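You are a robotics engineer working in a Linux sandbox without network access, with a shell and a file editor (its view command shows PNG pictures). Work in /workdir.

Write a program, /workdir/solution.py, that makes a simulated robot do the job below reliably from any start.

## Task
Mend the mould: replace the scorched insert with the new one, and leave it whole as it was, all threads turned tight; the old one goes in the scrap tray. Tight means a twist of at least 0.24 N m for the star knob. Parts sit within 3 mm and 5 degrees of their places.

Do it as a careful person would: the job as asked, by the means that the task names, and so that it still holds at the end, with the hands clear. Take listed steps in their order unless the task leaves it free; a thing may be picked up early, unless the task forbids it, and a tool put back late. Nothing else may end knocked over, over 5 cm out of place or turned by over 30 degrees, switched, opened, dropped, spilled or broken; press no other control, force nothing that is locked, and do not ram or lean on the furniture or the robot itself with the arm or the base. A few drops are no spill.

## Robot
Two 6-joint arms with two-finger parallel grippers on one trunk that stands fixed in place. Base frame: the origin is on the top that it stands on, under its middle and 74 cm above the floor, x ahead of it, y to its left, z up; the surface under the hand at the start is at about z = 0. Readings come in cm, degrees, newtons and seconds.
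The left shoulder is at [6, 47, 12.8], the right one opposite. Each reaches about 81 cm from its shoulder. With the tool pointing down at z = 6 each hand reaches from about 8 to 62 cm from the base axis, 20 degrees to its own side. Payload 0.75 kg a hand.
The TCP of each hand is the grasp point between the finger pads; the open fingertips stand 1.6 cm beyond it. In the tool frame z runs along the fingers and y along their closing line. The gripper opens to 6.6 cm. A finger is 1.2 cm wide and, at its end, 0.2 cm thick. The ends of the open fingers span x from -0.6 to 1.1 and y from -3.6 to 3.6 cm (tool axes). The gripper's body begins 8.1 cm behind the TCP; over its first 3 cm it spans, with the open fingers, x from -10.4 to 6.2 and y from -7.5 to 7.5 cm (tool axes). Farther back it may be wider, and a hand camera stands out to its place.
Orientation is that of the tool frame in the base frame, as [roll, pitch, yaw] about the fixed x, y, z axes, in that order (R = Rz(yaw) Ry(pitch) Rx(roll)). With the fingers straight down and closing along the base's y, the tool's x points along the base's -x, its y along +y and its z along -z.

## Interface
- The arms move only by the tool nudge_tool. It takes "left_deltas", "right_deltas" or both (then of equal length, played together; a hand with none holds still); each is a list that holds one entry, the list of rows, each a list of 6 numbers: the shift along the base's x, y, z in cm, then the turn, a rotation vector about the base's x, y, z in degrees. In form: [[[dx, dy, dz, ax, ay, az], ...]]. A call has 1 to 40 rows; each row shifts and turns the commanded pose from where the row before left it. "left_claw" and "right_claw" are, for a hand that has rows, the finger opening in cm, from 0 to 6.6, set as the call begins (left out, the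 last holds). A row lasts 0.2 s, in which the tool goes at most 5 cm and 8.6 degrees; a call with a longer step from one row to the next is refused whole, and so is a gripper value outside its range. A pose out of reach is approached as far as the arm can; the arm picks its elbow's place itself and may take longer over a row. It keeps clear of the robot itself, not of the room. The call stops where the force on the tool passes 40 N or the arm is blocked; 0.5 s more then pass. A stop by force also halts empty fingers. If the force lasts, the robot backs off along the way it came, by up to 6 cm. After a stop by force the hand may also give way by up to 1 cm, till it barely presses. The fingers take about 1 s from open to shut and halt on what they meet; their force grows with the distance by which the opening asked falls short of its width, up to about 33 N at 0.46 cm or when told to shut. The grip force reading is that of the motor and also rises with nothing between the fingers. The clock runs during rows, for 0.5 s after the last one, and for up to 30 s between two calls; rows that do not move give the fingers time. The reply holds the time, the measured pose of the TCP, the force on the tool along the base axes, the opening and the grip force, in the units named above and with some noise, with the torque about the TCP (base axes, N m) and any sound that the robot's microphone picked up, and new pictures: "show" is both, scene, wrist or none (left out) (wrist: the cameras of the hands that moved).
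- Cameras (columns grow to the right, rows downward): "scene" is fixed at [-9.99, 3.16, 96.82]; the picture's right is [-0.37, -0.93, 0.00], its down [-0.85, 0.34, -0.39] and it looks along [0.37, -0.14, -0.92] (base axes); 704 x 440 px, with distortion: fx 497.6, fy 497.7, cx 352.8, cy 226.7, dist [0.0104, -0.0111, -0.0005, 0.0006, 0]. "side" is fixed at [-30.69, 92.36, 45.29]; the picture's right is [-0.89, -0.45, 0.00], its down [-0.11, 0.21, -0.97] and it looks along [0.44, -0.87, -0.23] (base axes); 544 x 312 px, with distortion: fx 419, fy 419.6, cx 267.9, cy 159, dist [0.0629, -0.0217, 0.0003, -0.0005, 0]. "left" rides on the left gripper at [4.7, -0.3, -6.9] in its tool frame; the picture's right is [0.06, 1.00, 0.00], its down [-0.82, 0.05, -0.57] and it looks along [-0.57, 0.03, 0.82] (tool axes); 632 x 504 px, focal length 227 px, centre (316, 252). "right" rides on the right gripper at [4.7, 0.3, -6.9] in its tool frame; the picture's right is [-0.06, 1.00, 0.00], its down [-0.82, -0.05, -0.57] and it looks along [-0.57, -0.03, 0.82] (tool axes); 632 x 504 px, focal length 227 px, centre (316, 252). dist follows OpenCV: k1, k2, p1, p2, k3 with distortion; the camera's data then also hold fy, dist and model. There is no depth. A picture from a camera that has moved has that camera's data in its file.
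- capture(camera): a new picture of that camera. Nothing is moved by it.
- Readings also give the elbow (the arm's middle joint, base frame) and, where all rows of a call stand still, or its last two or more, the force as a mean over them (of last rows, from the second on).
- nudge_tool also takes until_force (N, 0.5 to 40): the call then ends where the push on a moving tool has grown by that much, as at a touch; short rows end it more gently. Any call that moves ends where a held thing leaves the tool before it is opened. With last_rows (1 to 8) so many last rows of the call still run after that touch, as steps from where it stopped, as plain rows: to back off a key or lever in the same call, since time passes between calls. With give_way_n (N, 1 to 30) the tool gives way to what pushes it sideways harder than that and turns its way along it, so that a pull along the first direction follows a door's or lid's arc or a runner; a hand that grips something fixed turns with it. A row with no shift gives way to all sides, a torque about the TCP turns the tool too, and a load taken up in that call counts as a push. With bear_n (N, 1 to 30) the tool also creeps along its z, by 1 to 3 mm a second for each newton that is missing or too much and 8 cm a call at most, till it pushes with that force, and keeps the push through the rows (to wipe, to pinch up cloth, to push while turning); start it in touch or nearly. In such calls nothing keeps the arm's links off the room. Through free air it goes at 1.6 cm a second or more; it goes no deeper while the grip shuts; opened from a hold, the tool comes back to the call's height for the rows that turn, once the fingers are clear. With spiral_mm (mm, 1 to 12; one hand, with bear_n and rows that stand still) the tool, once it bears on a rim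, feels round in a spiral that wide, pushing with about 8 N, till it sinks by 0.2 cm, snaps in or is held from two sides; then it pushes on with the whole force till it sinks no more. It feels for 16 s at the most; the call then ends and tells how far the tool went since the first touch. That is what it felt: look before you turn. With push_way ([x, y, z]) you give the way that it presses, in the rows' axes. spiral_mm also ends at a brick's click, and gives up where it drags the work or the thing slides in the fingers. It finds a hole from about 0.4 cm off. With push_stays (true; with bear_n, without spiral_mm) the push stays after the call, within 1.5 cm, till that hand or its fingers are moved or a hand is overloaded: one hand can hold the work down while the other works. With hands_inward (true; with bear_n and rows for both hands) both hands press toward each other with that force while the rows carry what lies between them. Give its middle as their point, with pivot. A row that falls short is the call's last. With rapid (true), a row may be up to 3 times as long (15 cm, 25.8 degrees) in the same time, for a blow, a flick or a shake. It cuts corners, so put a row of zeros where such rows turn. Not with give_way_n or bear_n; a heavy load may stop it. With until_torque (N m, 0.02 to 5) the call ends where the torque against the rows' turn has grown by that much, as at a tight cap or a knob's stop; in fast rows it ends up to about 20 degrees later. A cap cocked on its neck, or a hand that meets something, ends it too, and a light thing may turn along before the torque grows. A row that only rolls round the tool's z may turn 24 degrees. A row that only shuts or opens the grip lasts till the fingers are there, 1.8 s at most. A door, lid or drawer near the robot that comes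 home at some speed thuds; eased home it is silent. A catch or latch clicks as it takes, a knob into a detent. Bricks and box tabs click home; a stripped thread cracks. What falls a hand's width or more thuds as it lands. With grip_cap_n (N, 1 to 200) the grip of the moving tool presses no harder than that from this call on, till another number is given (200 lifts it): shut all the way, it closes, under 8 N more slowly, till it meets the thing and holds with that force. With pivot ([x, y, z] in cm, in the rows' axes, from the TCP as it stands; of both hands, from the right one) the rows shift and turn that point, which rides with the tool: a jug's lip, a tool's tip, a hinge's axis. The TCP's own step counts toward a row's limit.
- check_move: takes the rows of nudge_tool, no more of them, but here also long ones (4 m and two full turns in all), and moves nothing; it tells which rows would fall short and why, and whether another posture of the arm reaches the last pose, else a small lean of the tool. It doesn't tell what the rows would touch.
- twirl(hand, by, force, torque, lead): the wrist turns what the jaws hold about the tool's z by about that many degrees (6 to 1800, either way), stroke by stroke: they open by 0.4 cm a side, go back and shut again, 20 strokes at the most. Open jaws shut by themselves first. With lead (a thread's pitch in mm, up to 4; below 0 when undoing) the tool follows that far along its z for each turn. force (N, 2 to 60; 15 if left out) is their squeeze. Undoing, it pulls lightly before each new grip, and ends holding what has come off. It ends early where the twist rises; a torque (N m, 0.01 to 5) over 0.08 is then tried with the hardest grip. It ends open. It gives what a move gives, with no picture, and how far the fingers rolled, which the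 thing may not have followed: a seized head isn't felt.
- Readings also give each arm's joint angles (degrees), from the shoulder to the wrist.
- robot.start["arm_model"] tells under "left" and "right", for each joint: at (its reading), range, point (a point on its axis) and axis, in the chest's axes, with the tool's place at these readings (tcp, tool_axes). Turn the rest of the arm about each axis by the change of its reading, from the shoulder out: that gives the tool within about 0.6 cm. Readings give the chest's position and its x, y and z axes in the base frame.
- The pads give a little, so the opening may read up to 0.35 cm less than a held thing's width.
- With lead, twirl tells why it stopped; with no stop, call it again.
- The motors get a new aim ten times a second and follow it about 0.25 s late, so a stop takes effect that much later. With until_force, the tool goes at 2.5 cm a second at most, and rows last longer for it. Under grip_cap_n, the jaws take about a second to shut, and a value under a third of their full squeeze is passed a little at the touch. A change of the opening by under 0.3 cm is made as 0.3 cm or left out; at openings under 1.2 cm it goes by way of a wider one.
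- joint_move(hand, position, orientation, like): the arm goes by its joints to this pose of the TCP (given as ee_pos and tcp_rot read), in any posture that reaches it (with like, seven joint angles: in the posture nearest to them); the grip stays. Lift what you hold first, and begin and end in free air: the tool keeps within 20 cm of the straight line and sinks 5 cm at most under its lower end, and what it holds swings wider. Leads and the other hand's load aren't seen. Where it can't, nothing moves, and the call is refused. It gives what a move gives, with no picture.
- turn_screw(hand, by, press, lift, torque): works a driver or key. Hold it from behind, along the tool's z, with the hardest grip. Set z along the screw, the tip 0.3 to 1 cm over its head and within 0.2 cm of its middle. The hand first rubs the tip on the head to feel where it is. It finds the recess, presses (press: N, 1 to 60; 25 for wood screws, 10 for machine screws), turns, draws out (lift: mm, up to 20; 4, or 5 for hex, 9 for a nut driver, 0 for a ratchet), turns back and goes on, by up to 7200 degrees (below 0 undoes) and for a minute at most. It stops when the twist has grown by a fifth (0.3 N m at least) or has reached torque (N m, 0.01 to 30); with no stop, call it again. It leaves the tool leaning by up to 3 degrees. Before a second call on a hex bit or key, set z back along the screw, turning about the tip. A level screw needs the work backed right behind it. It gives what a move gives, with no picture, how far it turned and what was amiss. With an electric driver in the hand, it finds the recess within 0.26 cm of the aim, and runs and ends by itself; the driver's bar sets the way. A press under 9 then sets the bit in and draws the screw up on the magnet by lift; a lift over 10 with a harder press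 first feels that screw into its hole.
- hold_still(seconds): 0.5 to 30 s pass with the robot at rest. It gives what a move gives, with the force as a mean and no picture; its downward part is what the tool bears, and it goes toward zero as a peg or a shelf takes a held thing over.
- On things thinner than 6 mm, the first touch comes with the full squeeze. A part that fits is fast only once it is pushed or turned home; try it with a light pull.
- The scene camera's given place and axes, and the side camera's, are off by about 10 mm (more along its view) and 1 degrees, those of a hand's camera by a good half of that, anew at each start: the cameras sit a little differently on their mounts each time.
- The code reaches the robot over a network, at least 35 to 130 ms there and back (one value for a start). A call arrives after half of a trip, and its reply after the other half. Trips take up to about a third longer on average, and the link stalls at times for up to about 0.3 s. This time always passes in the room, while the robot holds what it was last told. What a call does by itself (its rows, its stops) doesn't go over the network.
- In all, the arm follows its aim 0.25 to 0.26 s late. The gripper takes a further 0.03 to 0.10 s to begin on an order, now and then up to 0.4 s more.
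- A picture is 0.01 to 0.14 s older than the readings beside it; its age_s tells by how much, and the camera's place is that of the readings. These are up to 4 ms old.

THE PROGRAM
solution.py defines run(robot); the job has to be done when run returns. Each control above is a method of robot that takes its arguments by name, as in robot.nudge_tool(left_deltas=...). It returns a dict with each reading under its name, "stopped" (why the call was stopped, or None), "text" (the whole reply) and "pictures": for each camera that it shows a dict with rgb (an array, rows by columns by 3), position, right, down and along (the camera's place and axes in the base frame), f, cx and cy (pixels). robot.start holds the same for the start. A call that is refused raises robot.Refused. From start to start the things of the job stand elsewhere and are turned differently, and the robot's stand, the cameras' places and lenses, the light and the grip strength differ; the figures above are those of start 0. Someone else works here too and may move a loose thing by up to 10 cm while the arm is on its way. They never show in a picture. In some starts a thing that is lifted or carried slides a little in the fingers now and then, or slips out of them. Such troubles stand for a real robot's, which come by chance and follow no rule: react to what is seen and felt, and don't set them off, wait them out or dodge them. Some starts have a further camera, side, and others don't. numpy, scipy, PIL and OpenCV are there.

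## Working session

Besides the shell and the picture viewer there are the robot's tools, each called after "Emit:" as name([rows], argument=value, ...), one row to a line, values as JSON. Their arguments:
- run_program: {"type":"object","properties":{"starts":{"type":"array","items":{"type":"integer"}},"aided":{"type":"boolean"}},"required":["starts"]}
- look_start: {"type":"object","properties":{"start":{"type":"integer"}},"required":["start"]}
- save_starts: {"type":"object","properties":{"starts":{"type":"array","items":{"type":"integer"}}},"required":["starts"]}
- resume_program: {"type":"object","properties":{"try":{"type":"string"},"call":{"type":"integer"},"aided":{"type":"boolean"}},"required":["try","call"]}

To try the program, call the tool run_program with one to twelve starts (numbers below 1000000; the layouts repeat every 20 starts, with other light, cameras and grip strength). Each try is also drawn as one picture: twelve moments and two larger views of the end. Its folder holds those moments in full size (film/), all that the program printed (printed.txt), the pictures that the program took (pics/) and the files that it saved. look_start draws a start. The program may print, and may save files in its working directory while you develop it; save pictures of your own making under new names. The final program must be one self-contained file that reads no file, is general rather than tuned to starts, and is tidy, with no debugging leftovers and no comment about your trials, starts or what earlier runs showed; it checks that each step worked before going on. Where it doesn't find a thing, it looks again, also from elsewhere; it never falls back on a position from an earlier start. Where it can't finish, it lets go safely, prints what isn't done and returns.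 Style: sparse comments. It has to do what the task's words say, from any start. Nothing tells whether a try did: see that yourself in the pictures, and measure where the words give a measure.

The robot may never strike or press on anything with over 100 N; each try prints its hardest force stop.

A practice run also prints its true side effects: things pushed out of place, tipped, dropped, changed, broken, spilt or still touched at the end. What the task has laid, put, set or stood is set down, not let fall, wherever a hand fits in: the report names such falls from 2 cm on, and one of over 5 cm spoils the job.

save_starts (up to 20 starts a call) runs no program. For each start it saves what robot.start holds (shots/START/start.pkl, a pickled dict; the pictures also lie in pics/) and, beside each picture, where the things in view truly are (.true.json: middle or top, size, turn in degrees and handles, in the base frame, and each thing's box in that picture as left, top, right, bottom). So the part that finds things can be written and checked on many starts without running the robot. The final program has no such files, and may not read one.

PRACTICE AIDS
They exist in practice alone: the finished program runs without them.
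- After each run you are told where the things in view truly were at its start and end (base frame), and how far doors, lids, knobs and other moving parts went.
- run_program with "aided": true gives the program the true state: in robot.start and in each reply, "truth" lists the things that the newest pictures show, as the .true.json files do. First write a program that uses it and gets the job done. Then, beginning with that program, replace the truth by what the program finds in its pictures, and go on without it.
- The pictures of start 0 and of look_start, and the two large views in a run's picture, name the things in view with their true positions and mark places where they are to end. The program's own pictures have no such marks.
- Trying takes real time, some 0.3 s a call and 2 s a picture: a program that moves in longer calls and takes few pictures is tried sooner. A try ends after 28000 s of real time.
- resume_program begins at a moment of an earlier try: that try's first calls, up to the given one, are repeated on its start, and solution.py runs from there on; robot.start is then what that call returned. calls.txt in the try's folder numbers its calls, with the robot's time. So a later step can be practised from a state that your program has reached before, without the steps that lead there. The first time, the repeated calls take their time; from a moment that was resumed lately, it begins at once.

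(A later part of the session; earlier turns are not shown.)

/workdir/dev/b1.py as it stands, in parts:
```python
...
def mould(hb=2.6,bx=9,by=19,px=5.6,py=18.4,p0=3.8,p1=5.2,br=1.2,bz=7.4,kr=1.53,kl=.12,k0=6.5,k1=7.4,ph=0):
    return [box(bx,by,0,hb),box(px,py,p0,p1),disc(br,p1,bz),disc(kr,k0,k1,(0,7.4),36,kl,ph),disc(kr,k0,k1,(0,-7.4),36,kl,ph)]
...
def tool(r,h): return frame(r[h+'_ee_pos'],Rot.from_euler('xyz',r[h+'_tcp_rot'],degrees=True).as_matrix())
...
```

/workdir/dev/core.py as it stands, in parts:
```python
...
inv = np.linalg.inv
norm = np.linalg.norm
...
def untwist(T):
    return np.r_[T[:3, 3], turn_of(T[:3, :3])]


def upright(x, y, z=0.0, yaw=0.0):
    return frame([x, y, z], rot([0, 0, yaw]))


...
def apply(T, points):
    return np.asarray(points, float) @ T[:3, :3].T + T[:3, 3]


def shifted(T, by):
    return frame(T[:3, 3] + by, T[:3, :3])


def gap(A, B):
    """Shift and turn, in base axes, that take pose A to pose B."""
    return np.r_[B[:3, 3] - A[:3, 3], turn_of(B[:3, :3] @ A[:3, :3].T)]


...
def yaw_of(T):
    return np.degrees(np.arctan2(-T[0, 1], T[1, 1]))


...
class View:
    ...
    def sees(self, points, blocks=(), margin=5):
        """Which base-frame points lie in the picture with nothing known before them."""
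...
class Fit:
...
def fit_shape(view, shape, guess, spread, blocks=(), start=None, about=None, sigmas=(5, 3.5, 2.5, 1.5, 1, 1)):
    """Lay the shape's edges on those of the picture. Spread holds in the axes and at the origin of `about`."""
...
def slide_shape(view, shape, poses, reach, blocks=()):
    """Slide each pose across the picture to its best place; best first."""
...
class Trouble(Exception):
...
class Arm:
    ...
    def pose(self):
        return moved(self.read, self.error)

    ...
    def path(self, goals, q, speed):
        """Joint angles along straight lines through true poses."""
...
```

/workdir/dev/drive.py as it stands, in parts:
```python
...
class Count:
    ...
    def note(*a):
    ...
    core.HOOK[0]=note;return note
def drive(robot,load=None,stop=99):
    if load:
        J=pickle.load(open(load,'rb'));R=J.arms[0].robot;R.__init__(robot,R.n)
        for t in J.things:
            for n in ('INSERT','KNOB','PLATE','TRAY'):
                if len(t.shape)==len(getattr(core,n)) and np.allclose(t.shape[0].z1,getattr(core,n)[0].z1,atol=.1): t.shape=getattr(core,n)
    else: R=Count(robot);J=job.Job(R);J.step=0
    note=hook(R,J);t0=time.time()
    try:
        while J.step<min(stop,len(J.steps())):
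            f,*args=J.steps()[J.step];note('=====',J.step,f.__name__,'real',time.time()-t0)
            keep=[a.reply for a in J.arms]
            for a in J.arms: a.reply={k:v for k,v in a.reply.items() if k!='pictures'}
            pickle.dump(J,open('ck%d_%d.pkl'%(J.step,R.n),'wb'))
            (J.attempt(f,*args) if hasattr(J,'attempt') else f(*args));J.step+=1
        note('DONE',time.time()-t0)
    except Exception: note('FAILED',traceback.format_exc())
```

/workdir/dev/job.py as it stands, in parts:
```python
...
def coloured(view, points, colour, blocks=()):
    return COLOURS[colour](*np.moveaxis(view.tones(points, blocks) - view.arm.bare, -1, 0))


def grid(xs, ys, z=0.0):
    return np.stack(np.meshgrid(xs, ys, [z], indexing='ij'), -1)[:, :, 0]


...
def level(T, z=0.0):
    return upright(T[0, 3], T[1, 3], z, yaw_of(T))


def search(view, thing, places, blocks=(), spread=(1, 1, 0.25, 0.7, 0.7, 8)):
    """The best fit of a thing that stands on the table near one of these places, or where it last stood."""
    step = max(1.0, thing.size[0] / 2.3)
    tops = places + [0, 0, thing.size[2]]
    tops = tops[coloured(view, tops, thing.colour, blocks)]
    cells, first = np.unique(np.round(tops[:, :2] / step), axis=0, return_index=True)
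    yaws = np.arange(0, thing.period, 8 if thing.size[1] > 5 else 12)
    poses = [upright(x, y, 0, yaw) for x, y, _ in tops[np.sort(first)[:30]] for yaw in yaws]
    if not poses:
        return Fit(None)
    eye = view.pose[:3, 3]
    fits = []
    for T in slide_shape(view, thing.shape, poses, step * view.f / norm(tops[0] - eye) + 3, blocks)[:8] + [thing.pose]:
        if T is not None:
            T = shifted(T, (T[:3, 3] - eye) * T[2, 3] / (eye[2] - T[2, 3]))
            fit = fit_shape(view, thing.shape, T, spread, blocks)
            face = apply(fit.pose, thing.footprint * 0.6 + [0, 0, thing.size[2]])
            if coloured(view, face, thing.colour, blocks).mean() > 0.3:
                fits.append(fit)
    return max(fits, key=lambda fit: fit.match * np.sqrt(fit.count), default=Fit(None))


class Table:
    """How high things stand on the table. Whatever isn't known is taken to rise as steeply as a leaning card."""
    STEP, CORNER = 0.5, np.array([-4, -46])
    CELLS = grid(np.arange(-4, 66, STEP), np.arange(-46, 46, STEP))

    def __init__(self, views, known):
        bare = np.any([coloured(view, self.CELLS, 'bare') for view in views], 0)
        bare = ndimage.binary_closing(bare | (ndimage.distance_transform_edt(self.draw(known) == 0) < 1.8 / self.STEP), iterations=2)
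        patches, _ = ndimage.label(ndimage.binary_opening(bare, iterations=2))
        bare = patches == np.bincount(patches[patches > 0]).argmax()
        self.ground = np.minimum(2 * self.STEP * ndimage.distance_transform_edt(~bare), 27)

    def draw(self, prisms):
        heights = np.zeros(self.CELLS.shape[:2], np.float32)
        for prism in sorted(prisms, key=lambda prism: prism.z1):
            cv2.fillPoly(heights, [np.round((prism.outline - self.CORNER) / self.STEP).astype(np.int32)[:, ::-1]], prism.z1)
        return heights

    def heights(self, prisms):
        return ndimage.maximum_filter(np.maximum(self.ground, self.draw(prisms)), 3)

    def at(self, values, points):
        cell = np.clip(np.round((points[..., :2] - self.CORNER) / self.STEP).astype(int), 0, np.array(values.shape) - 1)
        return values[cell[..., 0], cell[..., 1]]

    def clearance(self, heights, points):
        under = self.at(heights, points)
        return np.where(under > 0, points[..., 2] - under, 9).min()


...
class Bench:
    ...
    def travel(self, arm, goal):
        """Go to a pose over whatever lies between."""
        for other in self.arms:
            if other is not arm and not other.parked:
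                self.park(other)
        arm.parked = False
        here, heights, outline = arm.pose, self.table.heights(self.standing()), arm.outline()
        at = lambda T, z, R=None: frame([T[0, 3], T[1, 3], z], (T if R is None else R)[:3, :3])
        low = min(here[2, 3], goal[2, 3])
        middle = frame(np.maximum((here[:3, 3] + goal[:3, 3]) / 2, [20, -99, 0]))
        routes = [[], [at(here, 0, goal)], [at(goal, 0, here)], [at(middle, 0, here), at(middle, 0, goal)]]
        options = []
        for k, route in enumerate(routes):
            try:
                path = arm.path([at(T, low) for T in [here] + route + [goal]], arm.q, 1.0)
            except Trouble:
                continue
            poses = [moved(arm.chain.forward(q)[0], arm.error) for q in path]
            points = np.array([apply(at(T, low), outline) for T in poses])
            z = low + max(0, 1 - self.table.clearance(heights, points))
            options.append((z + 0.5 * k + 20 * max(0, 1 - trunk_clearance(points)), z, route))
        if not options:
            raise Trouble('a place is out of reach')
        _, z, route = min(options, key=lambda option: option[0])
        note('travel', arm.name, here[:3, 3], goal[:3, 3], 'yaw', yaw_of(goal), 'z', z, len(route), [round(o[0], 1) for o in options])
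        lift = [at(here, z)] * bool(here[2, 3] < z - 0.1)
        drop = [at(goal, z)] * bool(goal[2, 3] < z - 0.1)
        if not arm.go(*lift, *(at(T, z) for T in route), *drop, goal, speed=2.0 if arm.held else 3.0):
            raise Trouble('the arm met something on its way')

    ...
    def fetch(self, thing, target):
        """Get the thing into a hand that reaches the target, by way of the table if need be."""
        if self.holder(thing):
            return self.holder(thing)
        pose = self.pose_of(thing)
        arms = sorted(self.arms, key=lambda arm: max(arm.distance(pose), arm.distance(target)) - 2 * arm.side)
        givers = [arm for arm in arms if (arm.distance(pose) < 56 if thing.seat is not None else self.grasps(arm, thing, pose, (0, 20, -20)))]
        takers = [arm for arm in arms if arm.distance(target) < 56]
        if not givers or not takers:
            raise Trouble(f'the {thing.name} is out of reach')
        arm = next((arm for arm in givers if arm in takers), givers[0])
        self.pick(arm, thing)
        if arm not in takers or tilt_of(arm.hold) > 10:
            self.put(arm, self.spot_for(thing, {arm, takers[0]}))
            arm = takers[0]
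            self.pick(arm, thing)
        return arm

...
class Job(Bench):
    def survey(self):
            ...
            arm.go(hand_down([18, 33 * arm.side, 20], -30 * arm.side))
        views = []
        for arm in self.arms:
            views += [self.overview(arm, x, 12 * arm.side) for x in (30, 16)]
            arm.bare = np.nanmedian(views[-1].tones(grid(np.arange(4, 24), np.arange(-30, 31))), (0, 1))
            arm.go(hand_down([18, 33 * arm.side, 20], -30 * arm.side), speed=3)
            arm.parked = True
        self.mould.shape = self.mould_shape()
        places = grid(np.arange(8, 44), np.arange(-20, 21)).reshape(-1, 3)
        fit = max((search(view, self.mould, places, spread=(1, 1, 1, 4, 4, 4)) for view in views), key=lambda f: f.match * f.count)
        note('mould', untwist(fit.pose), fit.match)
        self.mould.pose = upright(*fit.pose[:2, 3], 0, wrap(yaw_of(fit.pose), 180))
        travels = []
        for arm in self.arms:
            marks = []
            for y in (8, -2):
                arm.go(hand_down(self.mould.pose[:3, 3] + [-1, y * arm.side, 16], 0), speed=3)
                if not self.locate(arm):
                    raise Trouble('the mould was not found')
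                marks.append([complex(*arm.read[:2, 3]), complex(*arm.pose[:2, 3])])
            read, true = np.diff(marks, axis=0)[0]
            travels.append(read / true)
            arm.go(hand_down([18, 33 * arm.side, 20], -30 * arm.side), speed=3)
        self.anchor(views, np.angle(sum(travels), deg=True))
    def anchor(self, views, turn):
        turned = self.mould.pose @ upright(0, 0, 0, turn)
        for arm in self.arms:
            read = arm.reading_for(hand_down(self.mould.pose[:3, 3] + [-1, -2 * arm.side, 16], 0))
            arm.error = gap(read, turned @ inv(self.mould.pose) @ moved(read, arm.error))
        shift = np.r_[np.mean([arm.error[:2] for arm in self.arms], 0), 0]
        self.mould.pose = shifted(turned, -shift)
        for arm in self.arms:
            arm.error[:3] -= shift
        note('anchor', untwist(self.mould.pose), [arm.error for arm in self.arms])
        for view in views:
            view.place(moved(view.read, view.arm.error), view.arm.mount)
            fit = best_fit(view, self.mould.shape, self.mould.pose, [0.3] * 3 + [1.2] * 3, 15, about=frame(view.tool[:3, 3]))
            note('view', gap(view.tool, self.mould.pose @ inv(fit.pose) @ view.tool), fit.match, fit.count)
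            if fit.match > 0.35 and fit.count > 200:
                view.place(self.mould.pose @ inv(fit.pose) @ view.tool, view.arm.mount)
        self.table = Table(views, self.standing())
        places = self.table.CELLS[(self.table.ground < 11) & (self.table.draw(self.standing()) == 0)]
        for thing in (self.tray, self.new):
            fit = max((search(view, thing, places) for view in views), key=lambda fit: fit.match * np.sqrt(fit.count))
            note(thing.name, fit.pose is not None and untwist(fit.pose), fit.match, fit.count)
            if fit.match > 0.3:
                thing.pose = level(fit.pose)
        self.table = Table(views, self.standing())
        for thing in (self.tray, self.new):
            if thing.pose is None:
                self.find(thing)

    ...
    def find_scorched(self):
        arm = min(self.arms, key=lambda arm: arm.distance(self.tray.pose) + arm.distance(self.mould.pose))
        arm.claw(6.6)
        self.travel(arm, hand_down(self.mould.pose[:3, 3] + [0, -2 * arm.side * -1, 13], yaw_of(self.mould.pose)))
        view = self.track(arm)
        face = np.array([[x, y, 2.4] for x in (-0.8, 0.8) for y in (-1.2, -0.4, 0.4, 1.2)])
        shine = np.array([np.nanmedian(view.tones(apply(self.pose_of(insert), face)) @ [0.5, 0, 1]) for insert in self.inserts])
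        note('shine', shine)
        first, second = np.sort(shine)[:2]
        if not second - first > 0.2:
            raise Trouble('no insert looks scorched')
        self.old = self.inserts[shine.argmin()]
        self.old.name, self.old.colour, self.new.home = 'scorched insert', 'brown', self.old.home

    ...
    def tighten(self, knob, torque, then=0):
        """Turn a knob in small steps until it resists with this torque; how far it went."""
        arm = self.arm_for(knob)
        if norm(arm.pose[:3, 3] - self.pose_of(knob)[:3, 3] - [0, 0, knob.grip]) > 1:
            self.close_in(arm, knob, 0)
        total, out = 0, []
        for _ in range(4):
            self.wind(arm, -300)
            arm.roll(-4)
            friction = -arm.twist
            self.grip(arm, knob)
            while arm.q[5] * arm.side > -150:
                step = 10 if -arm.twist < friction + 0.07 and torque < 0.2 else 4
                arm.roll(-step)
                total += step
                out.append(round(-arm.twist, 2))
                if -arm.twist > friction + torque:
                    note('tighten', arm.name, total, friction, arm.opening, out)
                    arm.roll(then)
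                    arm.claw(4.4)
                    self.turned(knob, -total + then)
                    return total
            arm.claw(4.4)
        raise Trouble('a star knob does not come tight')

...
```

View /workdir/m1.png

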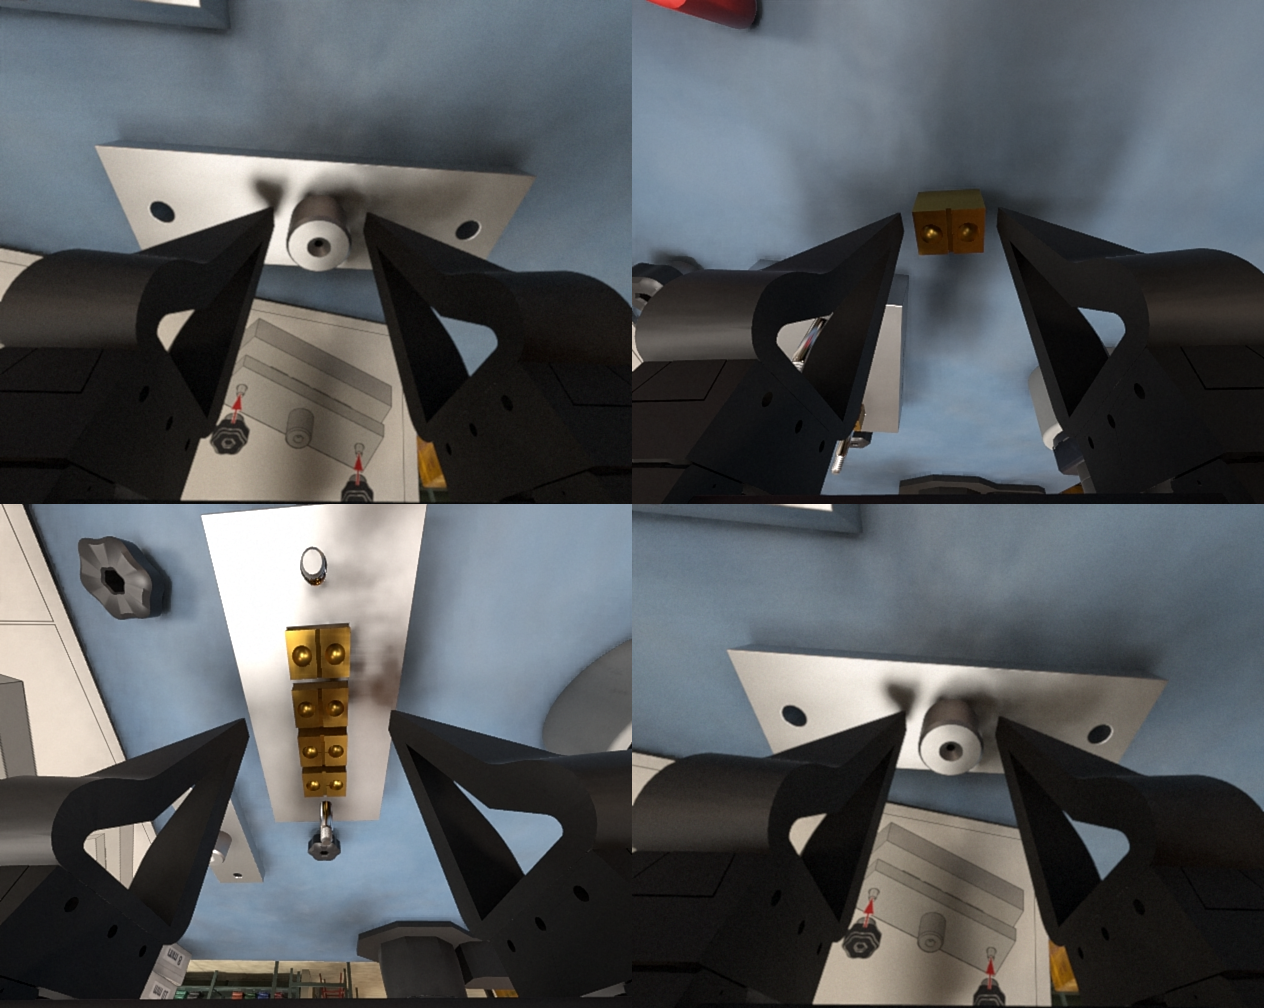

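```bash
cd /workdir; python3 - <<'E'
import re
s=open('dev/job.py').read()
old=s[s.index("    step = max(1.0, thing.size[0] / 2.3)"):s.index("class Table:")]
new='''    if thing.pose is not None:
        fit = fit_shape(view, thing.shape, thing.pose, spread, blocks)
        if fit.match > 0.42 and fit.count > 50:
            return fit
    step = max(1.0, thing.size[0] / 2.3)
    tops = places + [0, 0, thing.size[2]]
    tops = tops[coloured(view, tops, thing.colour, blocks)]
    cells, first = np.unique(np.round(tops[:, :2] / step), axis=0, return_index=True)
    yaws = np.arange(0, thing.period, 8 if thing.size[1] > 5 else 12)
    poses = [upright(x, y, 0, yaw) for x, y, _ in tops[np.sort(first)[:30]] for yaw in yaws]
    eye, fits = view.pose[:3, 3], []
    starts = slide_shape(view, thing.shape, poses, step * view.f / norm(tops[0] - eye) + 3, blocks)[:8] if poses else []
    for T in starts + [thing.pose] * (thing.pose is not None):
        fit = fit_shape(view, thing.shape, shifted(T, (T[:3, 3] - eye) * T[2, 3] / (eye[2] - T[2, 3])), spread, blocks)
        face = apply(fit.pose, thing.footprint * 0.8 + [0, 0, thing.size[2]])
        if coloured(view, face, thing.colour, blocks).sum() > 0.25 * view.sees(face, blocks).sum():
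            fits.append(fit)
    return max(fits, key=lambda fit: fit.match * np.sqrt(fit.count), default=Fit(None))


'''
s=s.replace(old,new)
old=s[s.index("        places = grid(np.arange(8, 44), np.arange(-20, 21)).reshape(-1, 3)\n        fit = max((search(view, self.mould"):s.index("        travels = []")]
new='''        places, seen = grid(np.arange(8, 44), np.arange(-20, 21)).reshape(-1, 3), []
        for arm in self.arms:
            fit, view = max(((search(view, self.mould, places, spread=(1, 1, 1, 4, 4, 4)), view) for view in views if view.arm is arm),
                            key=lambda pair: pair[0].match * pair[0].count)
            note('mould', untwist(fit.pose), fit.match)
            if fit.match > 0.3:
                seen.append((view, fit.pose @ upright(0, 0, 0, 180 * round(yaw_of(fit.pose) / 180))))
        if not seen:
            raise Trouble('the mould was not found')
        levelled = [view.tool[:3, 3] + level(T)[:3, :3] @ apply(inv(T), view.tool[:3, 3]) * -1 for view, T in seen]
        self.mould.pose = upright(*np.mean(levelled, 0)[:2], 0, np.mean([yaw_of(T) for _, T in seen]))
        for view, T in seen:
            view.arm.error = gap(view.read, self.mould.pose @ inv(T) @ view.tool)
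'''
s=s.replace(old,new).replace("for y in (8, -2):","for y in (12, 3):").replace("[-1, -2 * arm.side, 16]","[-1, 3 * arm.side, 16]").replace("-2 * arm.side * -1","2 * arm.side")
open('dev/job.py','w').write(s)
E
ls runs/018_start60/ck*; cat > solution.py <<'E'
import sys;sys.path.insert(0,'/workdir/dev')
from drive import drive
def run(robot): drive(robot,load='/workdir/runs/018_start60/ck7_267.pkl')
E
sed -n 265,270p runs/018_start60/calls.txt | cut -c1-200
```

```text
runs/018_start60/ck0_0.pkl
runs/018_start60/ck1_34.pkl
runs/018_start60/ck2_96.pkl
runs/018_start60/ck3_160.pkl
runs/018_start60/ck4_197.pkl
runs/018_start60/ck5_201.pkl
runs/018_start60/ck6_233.pkl
runs/018_start60/ck7_267.pkl
265 449.8 s nudge_tool
266 450.8 s nudge_tool
267 451.6 s nudge_tool
268 453.1 s nudge_tool
269 456.6 s nudge_tool
270 459.7 s nudge_tool
```

Emit:
resume_program(try="018_start60", call=267, aided=true)

```text
start 60: the program ran to its end; ended at 856 s after 276 calls; force stops 0; side effects: none; picture: runs/019_start60/film.png
truly, at the start (base frame, cm): insert middle [14.7, -15.0, 1.2], turned 101.0 degrees; mould top plate middle [21.0, -1.0, 5.6], turned -90.0 degrees; star knob middle [21.0, 6.4, 6.3], turned -90.0 degrees; star knob middle [21.0, -8.4, 6.3], turned -90.0 degrees; scrap tray top [25.6, -27.3, 0.4], turned -100.0 degrees; leaflet middle [46.4, -2.2, 13.3], turned -102.0 degrees; mould bolster middle [21.0, -1.0, 3.1], turned -90.0 degrees; scrap tray middle [25.6, -27.3, 1.4], turned -100.0 degrees; stock jar middle [56.8, -44.0, 5.5], turned 130.0 degrees; stock jar middle [58.0, -54.0, 5.5], turned 90.0 degrees
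truly, at the end (base frame, cm): insert middle [21.0, -2.1, 2.6], turned 90.0 degrees; mould top plate middle [21.0, -0.7, 5.6], turned -90.0 degrees; star knob middle [20.9, 6.7, 6.4], turned 2.0 degrees; star knob middle [21.0, -8.1, 6.3], turned -1.0 degrees; scorched insert middle [25.6, -27.3, 1.6], turned -100.0 degrees; scrap tray top [25.6, -27.3, 0.4], turned -100.0 degrees; scrap tray middle [25.6, -27.3, 1.4], turned -100.0 degrees; mould bolster middle [21.0, -0.7, 3.1], turned -90.0 degrees; leaflet middle [46.4, -2.2, 13.3], turned -102.0 degrees; stock jar middle [56.8, -44.0, 5.5], turned 130.0 degrees; stock box middle [56.5, 49.6, 7.5], turned -92.0 degrees
```

```bash
cd /workdir; cut -c1-330 runs/019_start60/log.txt | sed 's/np.float64//g' | grep -v 'inspect\|locate\|travel'
```

```text
 267   452 ===== 7 close_mould real 0.00
 271   460 sight left top plate [32.1  12.49  0.    0.23 -0.39  0.39] 0.57 254
      true-fit [ 0.04 -0.15 -0.05] true [32.2, 12.4, 1.8] yaw -89.00 tilt 0 fit tilt 0.45 mould [21.1 -0.8] -0.00
 272   462 settled left 1 [-0.1  -0.14  0.02  0.05 -0.04 -0.12]
 273   463 sight left top plate [32.12 12.44  0.01  0.27 -0.24  0.36] 0.48 309
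      true-fit [ 0.02 -0.1  -0.06] true [32.2, 12.4, 1.8] yaw -89.00 tilt 0 fit tilt 0.36 mould [21.1 -0.8] -0.00
 273   463 settled left 0 [-0.07 -0.2   0.05  0.05 -0.04 -0.25]
 275   465 sight left top plate [32.09 12.42 -0.    0.23 -0.05  0.22] 0.45 288
      true-fit [ 0.04 -0.08 -0.05] true [32.2, 12.4, 1.8] yaw -89.00 tilt 0 fit tilt 0.24 mould [21.1 -0.8] -0.00
 276   466 settled left 1 [ 0.05  0.02  0.07 -0.14 -0.04  0.21]
      true-fit [ 0.03  0.01 -0.01] true [32.2, 12.5, 3.6] yaw -89.00 tilt 0 fit tilt 0.49 mould [21.1 -0.8] -0.00
      true-fit [ 0.02 -0.01  0.01] true [21.1, -0.8, 9.6] yaw -90.00 tilt 0 fit tilt 0.19 mould [21.1 -0.8] -0.00
 282   474 settled left 1 [ 0.    0.07 -0.09  0.19  0.02 -0.06]
      true-fit [ 0.    0.06 -0.02] true [21.1, -0.8, 8.4] yaw -90.00 tilt 0 fit tilt 0.08 mould [21.1 -0.8] -0.00
 284   477 settled left 1 [ 0.01  0.02  0.    0.09 -0.11  0.32]
 285   478   feel left -1 [ 0.    0.04 -0.03  0.1  -0.1  -0.1 ] z 9.48 res -0.97 F [ 0.26  0.93 -2.67]
 286   479   feel left -1 [ 0.    0.04 -0.01  0.1  -0.1  -0.1 ] z 9.30 res -0.46 F [ 0.52 -1.31 -1.43]
 287   481   feel left -1 [-0.02  0.07 -0.02 -0.   -0.1  -0.1 ] z 9.09 res -0.10 F [ 0.67 -0.99 -1.16]
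 288   482   feel left -1 [-0.02  0.06  0.03 -0.   -0.1  -0.1 ] z 8.94 res -0.46 F [ 0.56 -1.15 -1.49]
 289   483   feel left -1 [-0.04  0.1   0.01 -0.   -0.1  -0.1 ] z 8.72 res -0.47 F [ 0.64 -1.11 -1.5 ]
 290   484   feel left -1 [-0.03  0.08 -0.02 -0.   -0.1  -0.1 ] z 8.49 res -0.17 F [ 0.64 -0.48 -1.4 ]
 291   485   feel left -1 [-0.04  0.08 -0.02 -0.   -0.1  -0.1 ] z 8.29 res 0.07 F [ 0.4  -1.17 -0.98]
 292   486   feel left -1 [-0.06  0.07  0.08 -0.1  -0.2  -0.1 ] z 8.19 res -0.06 F [-0.1  -0.72 -1.29]
 293   488   feel left -1 [ 0.    0.06  0.1  -0.1  -0.3   0.  ] z 8.01 res -0.43 F [ 0.38 -1.06 -1.52]
 294   489   feel left -1 [-0.02  0.06 -0.02 -0.   -0.2   0.  ] z 7.69 res -0.42 F [ 0.34 -0.85 -1.58]
 295   490   feel left -1 [-0.03  0.07 -0.01 -0.   -0.2   0.  ] z 7.50 res -0.18 F [ 0.8  -1.02 -1.26]
 296   491   feel left -1 [-0.02  0.1  -0.06 -0.   -0.2   0.  ] z 7.25 res -0.20 F [-0.32  1.13 -1.97]
 297   492   feel left -1 [-0.02  0.08 -0.07  0.1  -0.2   0.  ] z 7.04 res -0.54 F [ 0.65 -0.83 -1.69]
 298   493   feel left -1 [-0.02  0.07  0.1   0.1  -0.2   0.  ] z 7.01 res 5.92 F [-0.51  1.57  4.02]
 298   493 lower top plate 3.80 3.80
 303   499 measure top plate [ 0.01  0.05 -0.07  0.01  0.12 -0.26] 0.49 250 [0.48726293444633484, 0.4094369113445282]
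      true-fit [-0.01  0.05  0.02] true [21.1, -0.7, 5.6] yaw -90.00 tilt 0 fit tilt 0.12 mould [21.1 -0.8] -0.00
 303   499 ===== 8 run_on real 45.79
 306   504 sight left star knob [  21.42   14.02   -0.01    0.12   -0.04 -121.37] 0.55 74
      true-fit [-0.09 -0.07  0.06] true [21.4, 14.0, 1.2] yaw -91.00 tilt 0 fit tilt 0.10 mould [21.1 -0.8] -0.00
 308   506 settled left 2 [-0.    0.08 -0.13  0.27  0.03 -0.08]
 309   507 sight left star knob [  21.4    13.99    0.06    0.04   -0.   -121.11] 0.49 92
      true-fit [-0.07 -0.05 -0.01] true [21.4, 14.0, 1.2] yaw -91.00 tilt 0 fit tilt 0.04 mould [21.1 -0.8] -0.00
 309   507 settled left 0 [-0.    0.03 -0.08  0.27  0.03  0.18]
 311   509 sight left star knob [  21.39   13.97    0.04    0.13   -0.06 -121.37] 0.47 94
      true-fit [-0.06 -0.03  0.01] true [21.4, 14.0, 1.2] yaw -91.00 tilt 0 fit tilt 0.12 mould [21.1 -0.8] -0.00
 313   511 settled left 2 [ 0.01 -0.04  0.09  0.08  0.03  0.11]
      true-fit [-0.03 -0.01 -0.01] true [21.5, 14.1, 2.8] yaw -91.00 tilt 0 fit tilt 0.25 mould [21.1 -0.8] -0.00
      true-fit [-0.12 -0.02  0.08] true [21.2, 6.6, 8.7] yaw -90.00 tilt 0 fit tilt 0.65 mould [21.1 -0.8] -0.00
 319   519 settled left 1 [-0.04  0.01  0.04  0.03  0.11 -0.15]
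      true-fit [-0.13  0.1   0.02] true [21.0, 6.7, 7.7] yaw -90.00 tilt 0 fit tilt 0.05 mould [21.1 -0.8] -0.00
 320   519 settled left 0 [-0.   -0.04  0.04  0.02  0.2  -0.14]
 322   522   feel left -1 [ 0.08  0.04 -0.02 -0.11 -0.08  0.2 ] z 8.44 res 4.71 F [ 0.9  -0.06  7.09]
 322   522 lower star knob 6.13 6.10
 323   526 started left 3.22 -0.08 [ 2.2 -4.1  7.5] 6.00
 324   527   feel left 1 [ 0.01 -0.01 -0.19 -0.01 -0.   -0.6 ] z 8.32 res 9.18 F [  0.49   1.48 -14.74]
 329   534 settled left 1 [ 0.09 -0.    0.05 -0.12 -0.23 -0.2 ]
 332   540 stroke left -300 3.02 -0.05 [-0.6 -1.1  5.2] [-0.1   0.03  2.06]
 336   549 stroke left -300 3.14 -0.04 [-3.9  2.4  0. ] [-0.22  0.22  1.98]
 340   558 stroke left -300 3.19 -0.06 [-2.2 -0.2  0.8] [-0.16  0.15  1.9 ]
 345   564 settled left 2 [ 0.09  0.01 -0.    0.07  0.01 -0.01]
 348   571 stroke left -300 2.97 -0.00 [-3.6  6.4  0. ] [ 0.03 -0.02  2.27]
 352   580 stroke left -300 3.16 -0.06 [-1.6  1.5 -0.2] [ 0.13 -0.07  2.27]
 356   586 stroke left -180 3.16 -0.11 [-2.2  3.3  6.9] [-0.14  0.12  2.39]
 357   587 ===== 9 run_on real 124.30
 361   601 sight right star knob [ 30.58  -8.57   0.11  -0.05   0.05 -60.99] 0.56 74
      true-fit [-0.1  -0.26 -0.06] true [30.6, -8.4, 1.2] yaw -30.00 tilt 0 fit tilt 0.06 mould [21.  -0.6] 1.00
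 362   602 settled right 1 [-0.03 -0.01 -0.04  0.25  0.01 -0.02]
 363   603 sight right star knob [ 30.61  -8.55   0.18  -0.1    0.06 -60.67] 0.53 92
      true-fit [-0.13 -0.28 -0.13] true [30.6, -8.4, 1.2] yaw -30.00 tilt 0 fit tilt 0.11 mould [21.  -0.6] 1.00
 363   603 settled right 0 [0.01 0.04 0.09 0.25 0.01 0.31]
 365   605 sight right star knob [ 30.6   -8.56   0.1   -0.12   0.03 -60.56] 0.53 94
      true-fit [-0.12 -0.27 -0.05] true [30.6, -8.4, 1.2] yaw -30.00 tilt 0 fit tilt 0.12 mould [21.  -0.6] 1.00
 366   606 settled right 1 [-0.01  0.04 -0.07 -0.06  0.11  0.11]
      true-fit [-0.14 -0.26 -0.07] true [30.5, -8.6, 1.8] yaw -30.00 tilt 1 fit tilt 1.20 mould [21.  -0.6] 1.00
      true-fit [-0.04 -0.17  0.04] true [21.0, -8.1, 8.5] yaw 151.00 tilt 1 fit tilt 0.51 mould [21.  -0.6] 1.00
 373   620 settled right 2 [ 0.01 -0.1   0.13 -0.2   0.   -0.13]
      true-fit [-0.12  0.01 -0.09] true [21.0, -7.9, 7.5] yaw 151.00 tilt 0 fit tilt 0.33 mould [21.  -0.6] 1.00
 376   623 settled right 2 [ 0.02  0.01 -0.01  0.07 -0.02  0.09]
 378   627   feel right -1 [-0.05 -0.06  0.02  0.01 -0.    0.4 ] z 8.61 res -0.78 F [0.29 1.94 2.48]
 379   628   feel right -1 [-0.02 -0.06 -0.02 -0.06  0.07  0.4 ] z 8.37 res 2.15 F [-0.1   0.85  4.97]
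 380   629   feel right -1 [-0.02 -0.06  0.18 -0.06  0.07  0.4 ] z 8.37 res 9.60 F [-0.87 -0.23 11.96]
 380   629 lower star knob 6.00 6.10
 381   633 started right 2.97 0.00 [-1.  -3.3  6.9] 5.86
 382   634   feel right 1 [-0.01  0.   -0.19 -0.08 -0.12 -0.3 ] z 8.24 res 10.97 F [  1.05   2.53 -14.14]
 386   639 settled right 0 [-0.02  0.02 -0.05  0.16 -0.32  0.  ]
 389   646 stroke right -300 3.19 -0.04 [-0.2 -0.7 -0.4] [ 0.02 -0.11  2.43]
 393   655 stroke right -300 3.16 -0.04 [-0.8 -2.1 -2.1] [ 0.04 -0.12  2.6 ]
 397   664 stroke right -300 3.00 -0.00 [ 0.2 -0.7  0. ] [ 0.01 -0.1   2.71]
 401   668 settled right 1 [ 0.08 -0.02 -0.03 -0.14  0.03 -0.4 ]
 404   675 stroke right -300 3.19 -0.06 [ 1.9 -4.2  0.4] [ 0.07 -0.21  1.95]
 408   684 stroke right -300 3.14 -0.05 [ 1.5 -2.   1.3] [ 0.05 -0.2   1.95]
 412   691 stroke right -180 3.11 -0.03 [3.6 5.4 0.1] [ 0.   -0.01  2.  ]
 413   693 ===== 10 fasten real 227.92
 442   723 tighten right 248 0.06 3.05 [(0.06), (0.03), (0.02), (0.04), (0.09), (0.05), (0.11), (0.03), (0.08), (0.07), (0.08), (0.12), (0.05), (0.05), (0.08), (0.11), np
 450   736 settled left 0 [-0.03  0.07 -0.08 -0.05 -0.15  0.  ]
 453   739 settled left 1 [ 0.04  0.06 -0.12 -0.01  0.11 -0.08]
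 478   764 tighten left 142 -0.01 3.11 [(0.04), (0.02), (-0.0), (0.07), (0.04), (0.06), (0.07), (0.02), (0.07), (0.07), (0.03), (0.08), (0.07), (0.06), (0.1), (0.09), np.
 486   777 settled right 0 [-0.03  0.04  0.09 -0.11  0.46 -0.33]
 489   781 settled right 1 [ 0.08 -0.04  0.04 -0.14 -0.15  0.01]
 496   789 tighten right 16 0.01 2.97 [(0.16), (0.24), (0.35), (0.43)]
 504   804 settled left 0 [-0.05  0.03 -0.02  0.23  0.23 -0.08]
 507   808 settled left 1 [-0.02  0.05 -0.06  0.06 -0.   -0.14]
 524   825 tighten left 56 0.00 2.97 [(0.2), (0.18), (0.2), (0.28), (0.24), (0.29), (0.34), (0.37), (0.3), (0.23), (0.01), (0.3), (0.33), (0.44)]
 532   838 settled right 0 [-0.13 -0.04  0.03 -0.03 -0.04 -0.07]
 535   841 settled right 1 [-0.01 -0.05 -0.   -0.11  0.24 -0.23]
 540   848 tighten right 8 0.04 3.11 [(0.42), (0.47)]
 542   850 ===== 11 finish real 409.10
 543   856 DONE 412.49
```

```bash
cd /workdir; python3 - <<'E'
s=open('dev/drive.py').read()
s=s.replace("""            keep=[a.reply for a in J.arms]
            for a in J.arms: a.reply={k:v for k,v in a.reply.items() if k!='pictures'}
            pickle.dump(J,open('ck%d_%d.pkl'%(J.step,R.n),'wb'))
""","""            dump(J,'ck')
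""").replace("    except Exception: note('FAILED',traceback.format_exc())","    except Exception: note('FAILED',traceback.format_exc());dump(J,'tr')")
s=s.replace("def drive(","""def dump(J,tag):
    for a in J.arms: a.reply={k:v for k,v in a.reply.items() if k!='pictures'}
    pickle.dump(J,open('%s%d_%d.pkl'%(tag,J.step,J.arms[0].robot.n),'wb'))
def drive(""")
open('dev/drive.py','w').write(s)
s=open('dev/job.py').read()
s=s.replace("out.append(round(-arm.twist, 2))","out.append(round(float(-arm.twist), 2))").replace("[round(o[0], 1) for o in options]","np.array([o[0] for o in options])")
open('dev/job.py','w').write(s)
E
cat > solution.py <<'E'
import sys;sys.path.insert(0,'/workdir/dev')
from drive import drive
def run(robot): drive(robot)
E
```

```text
(no output)
```

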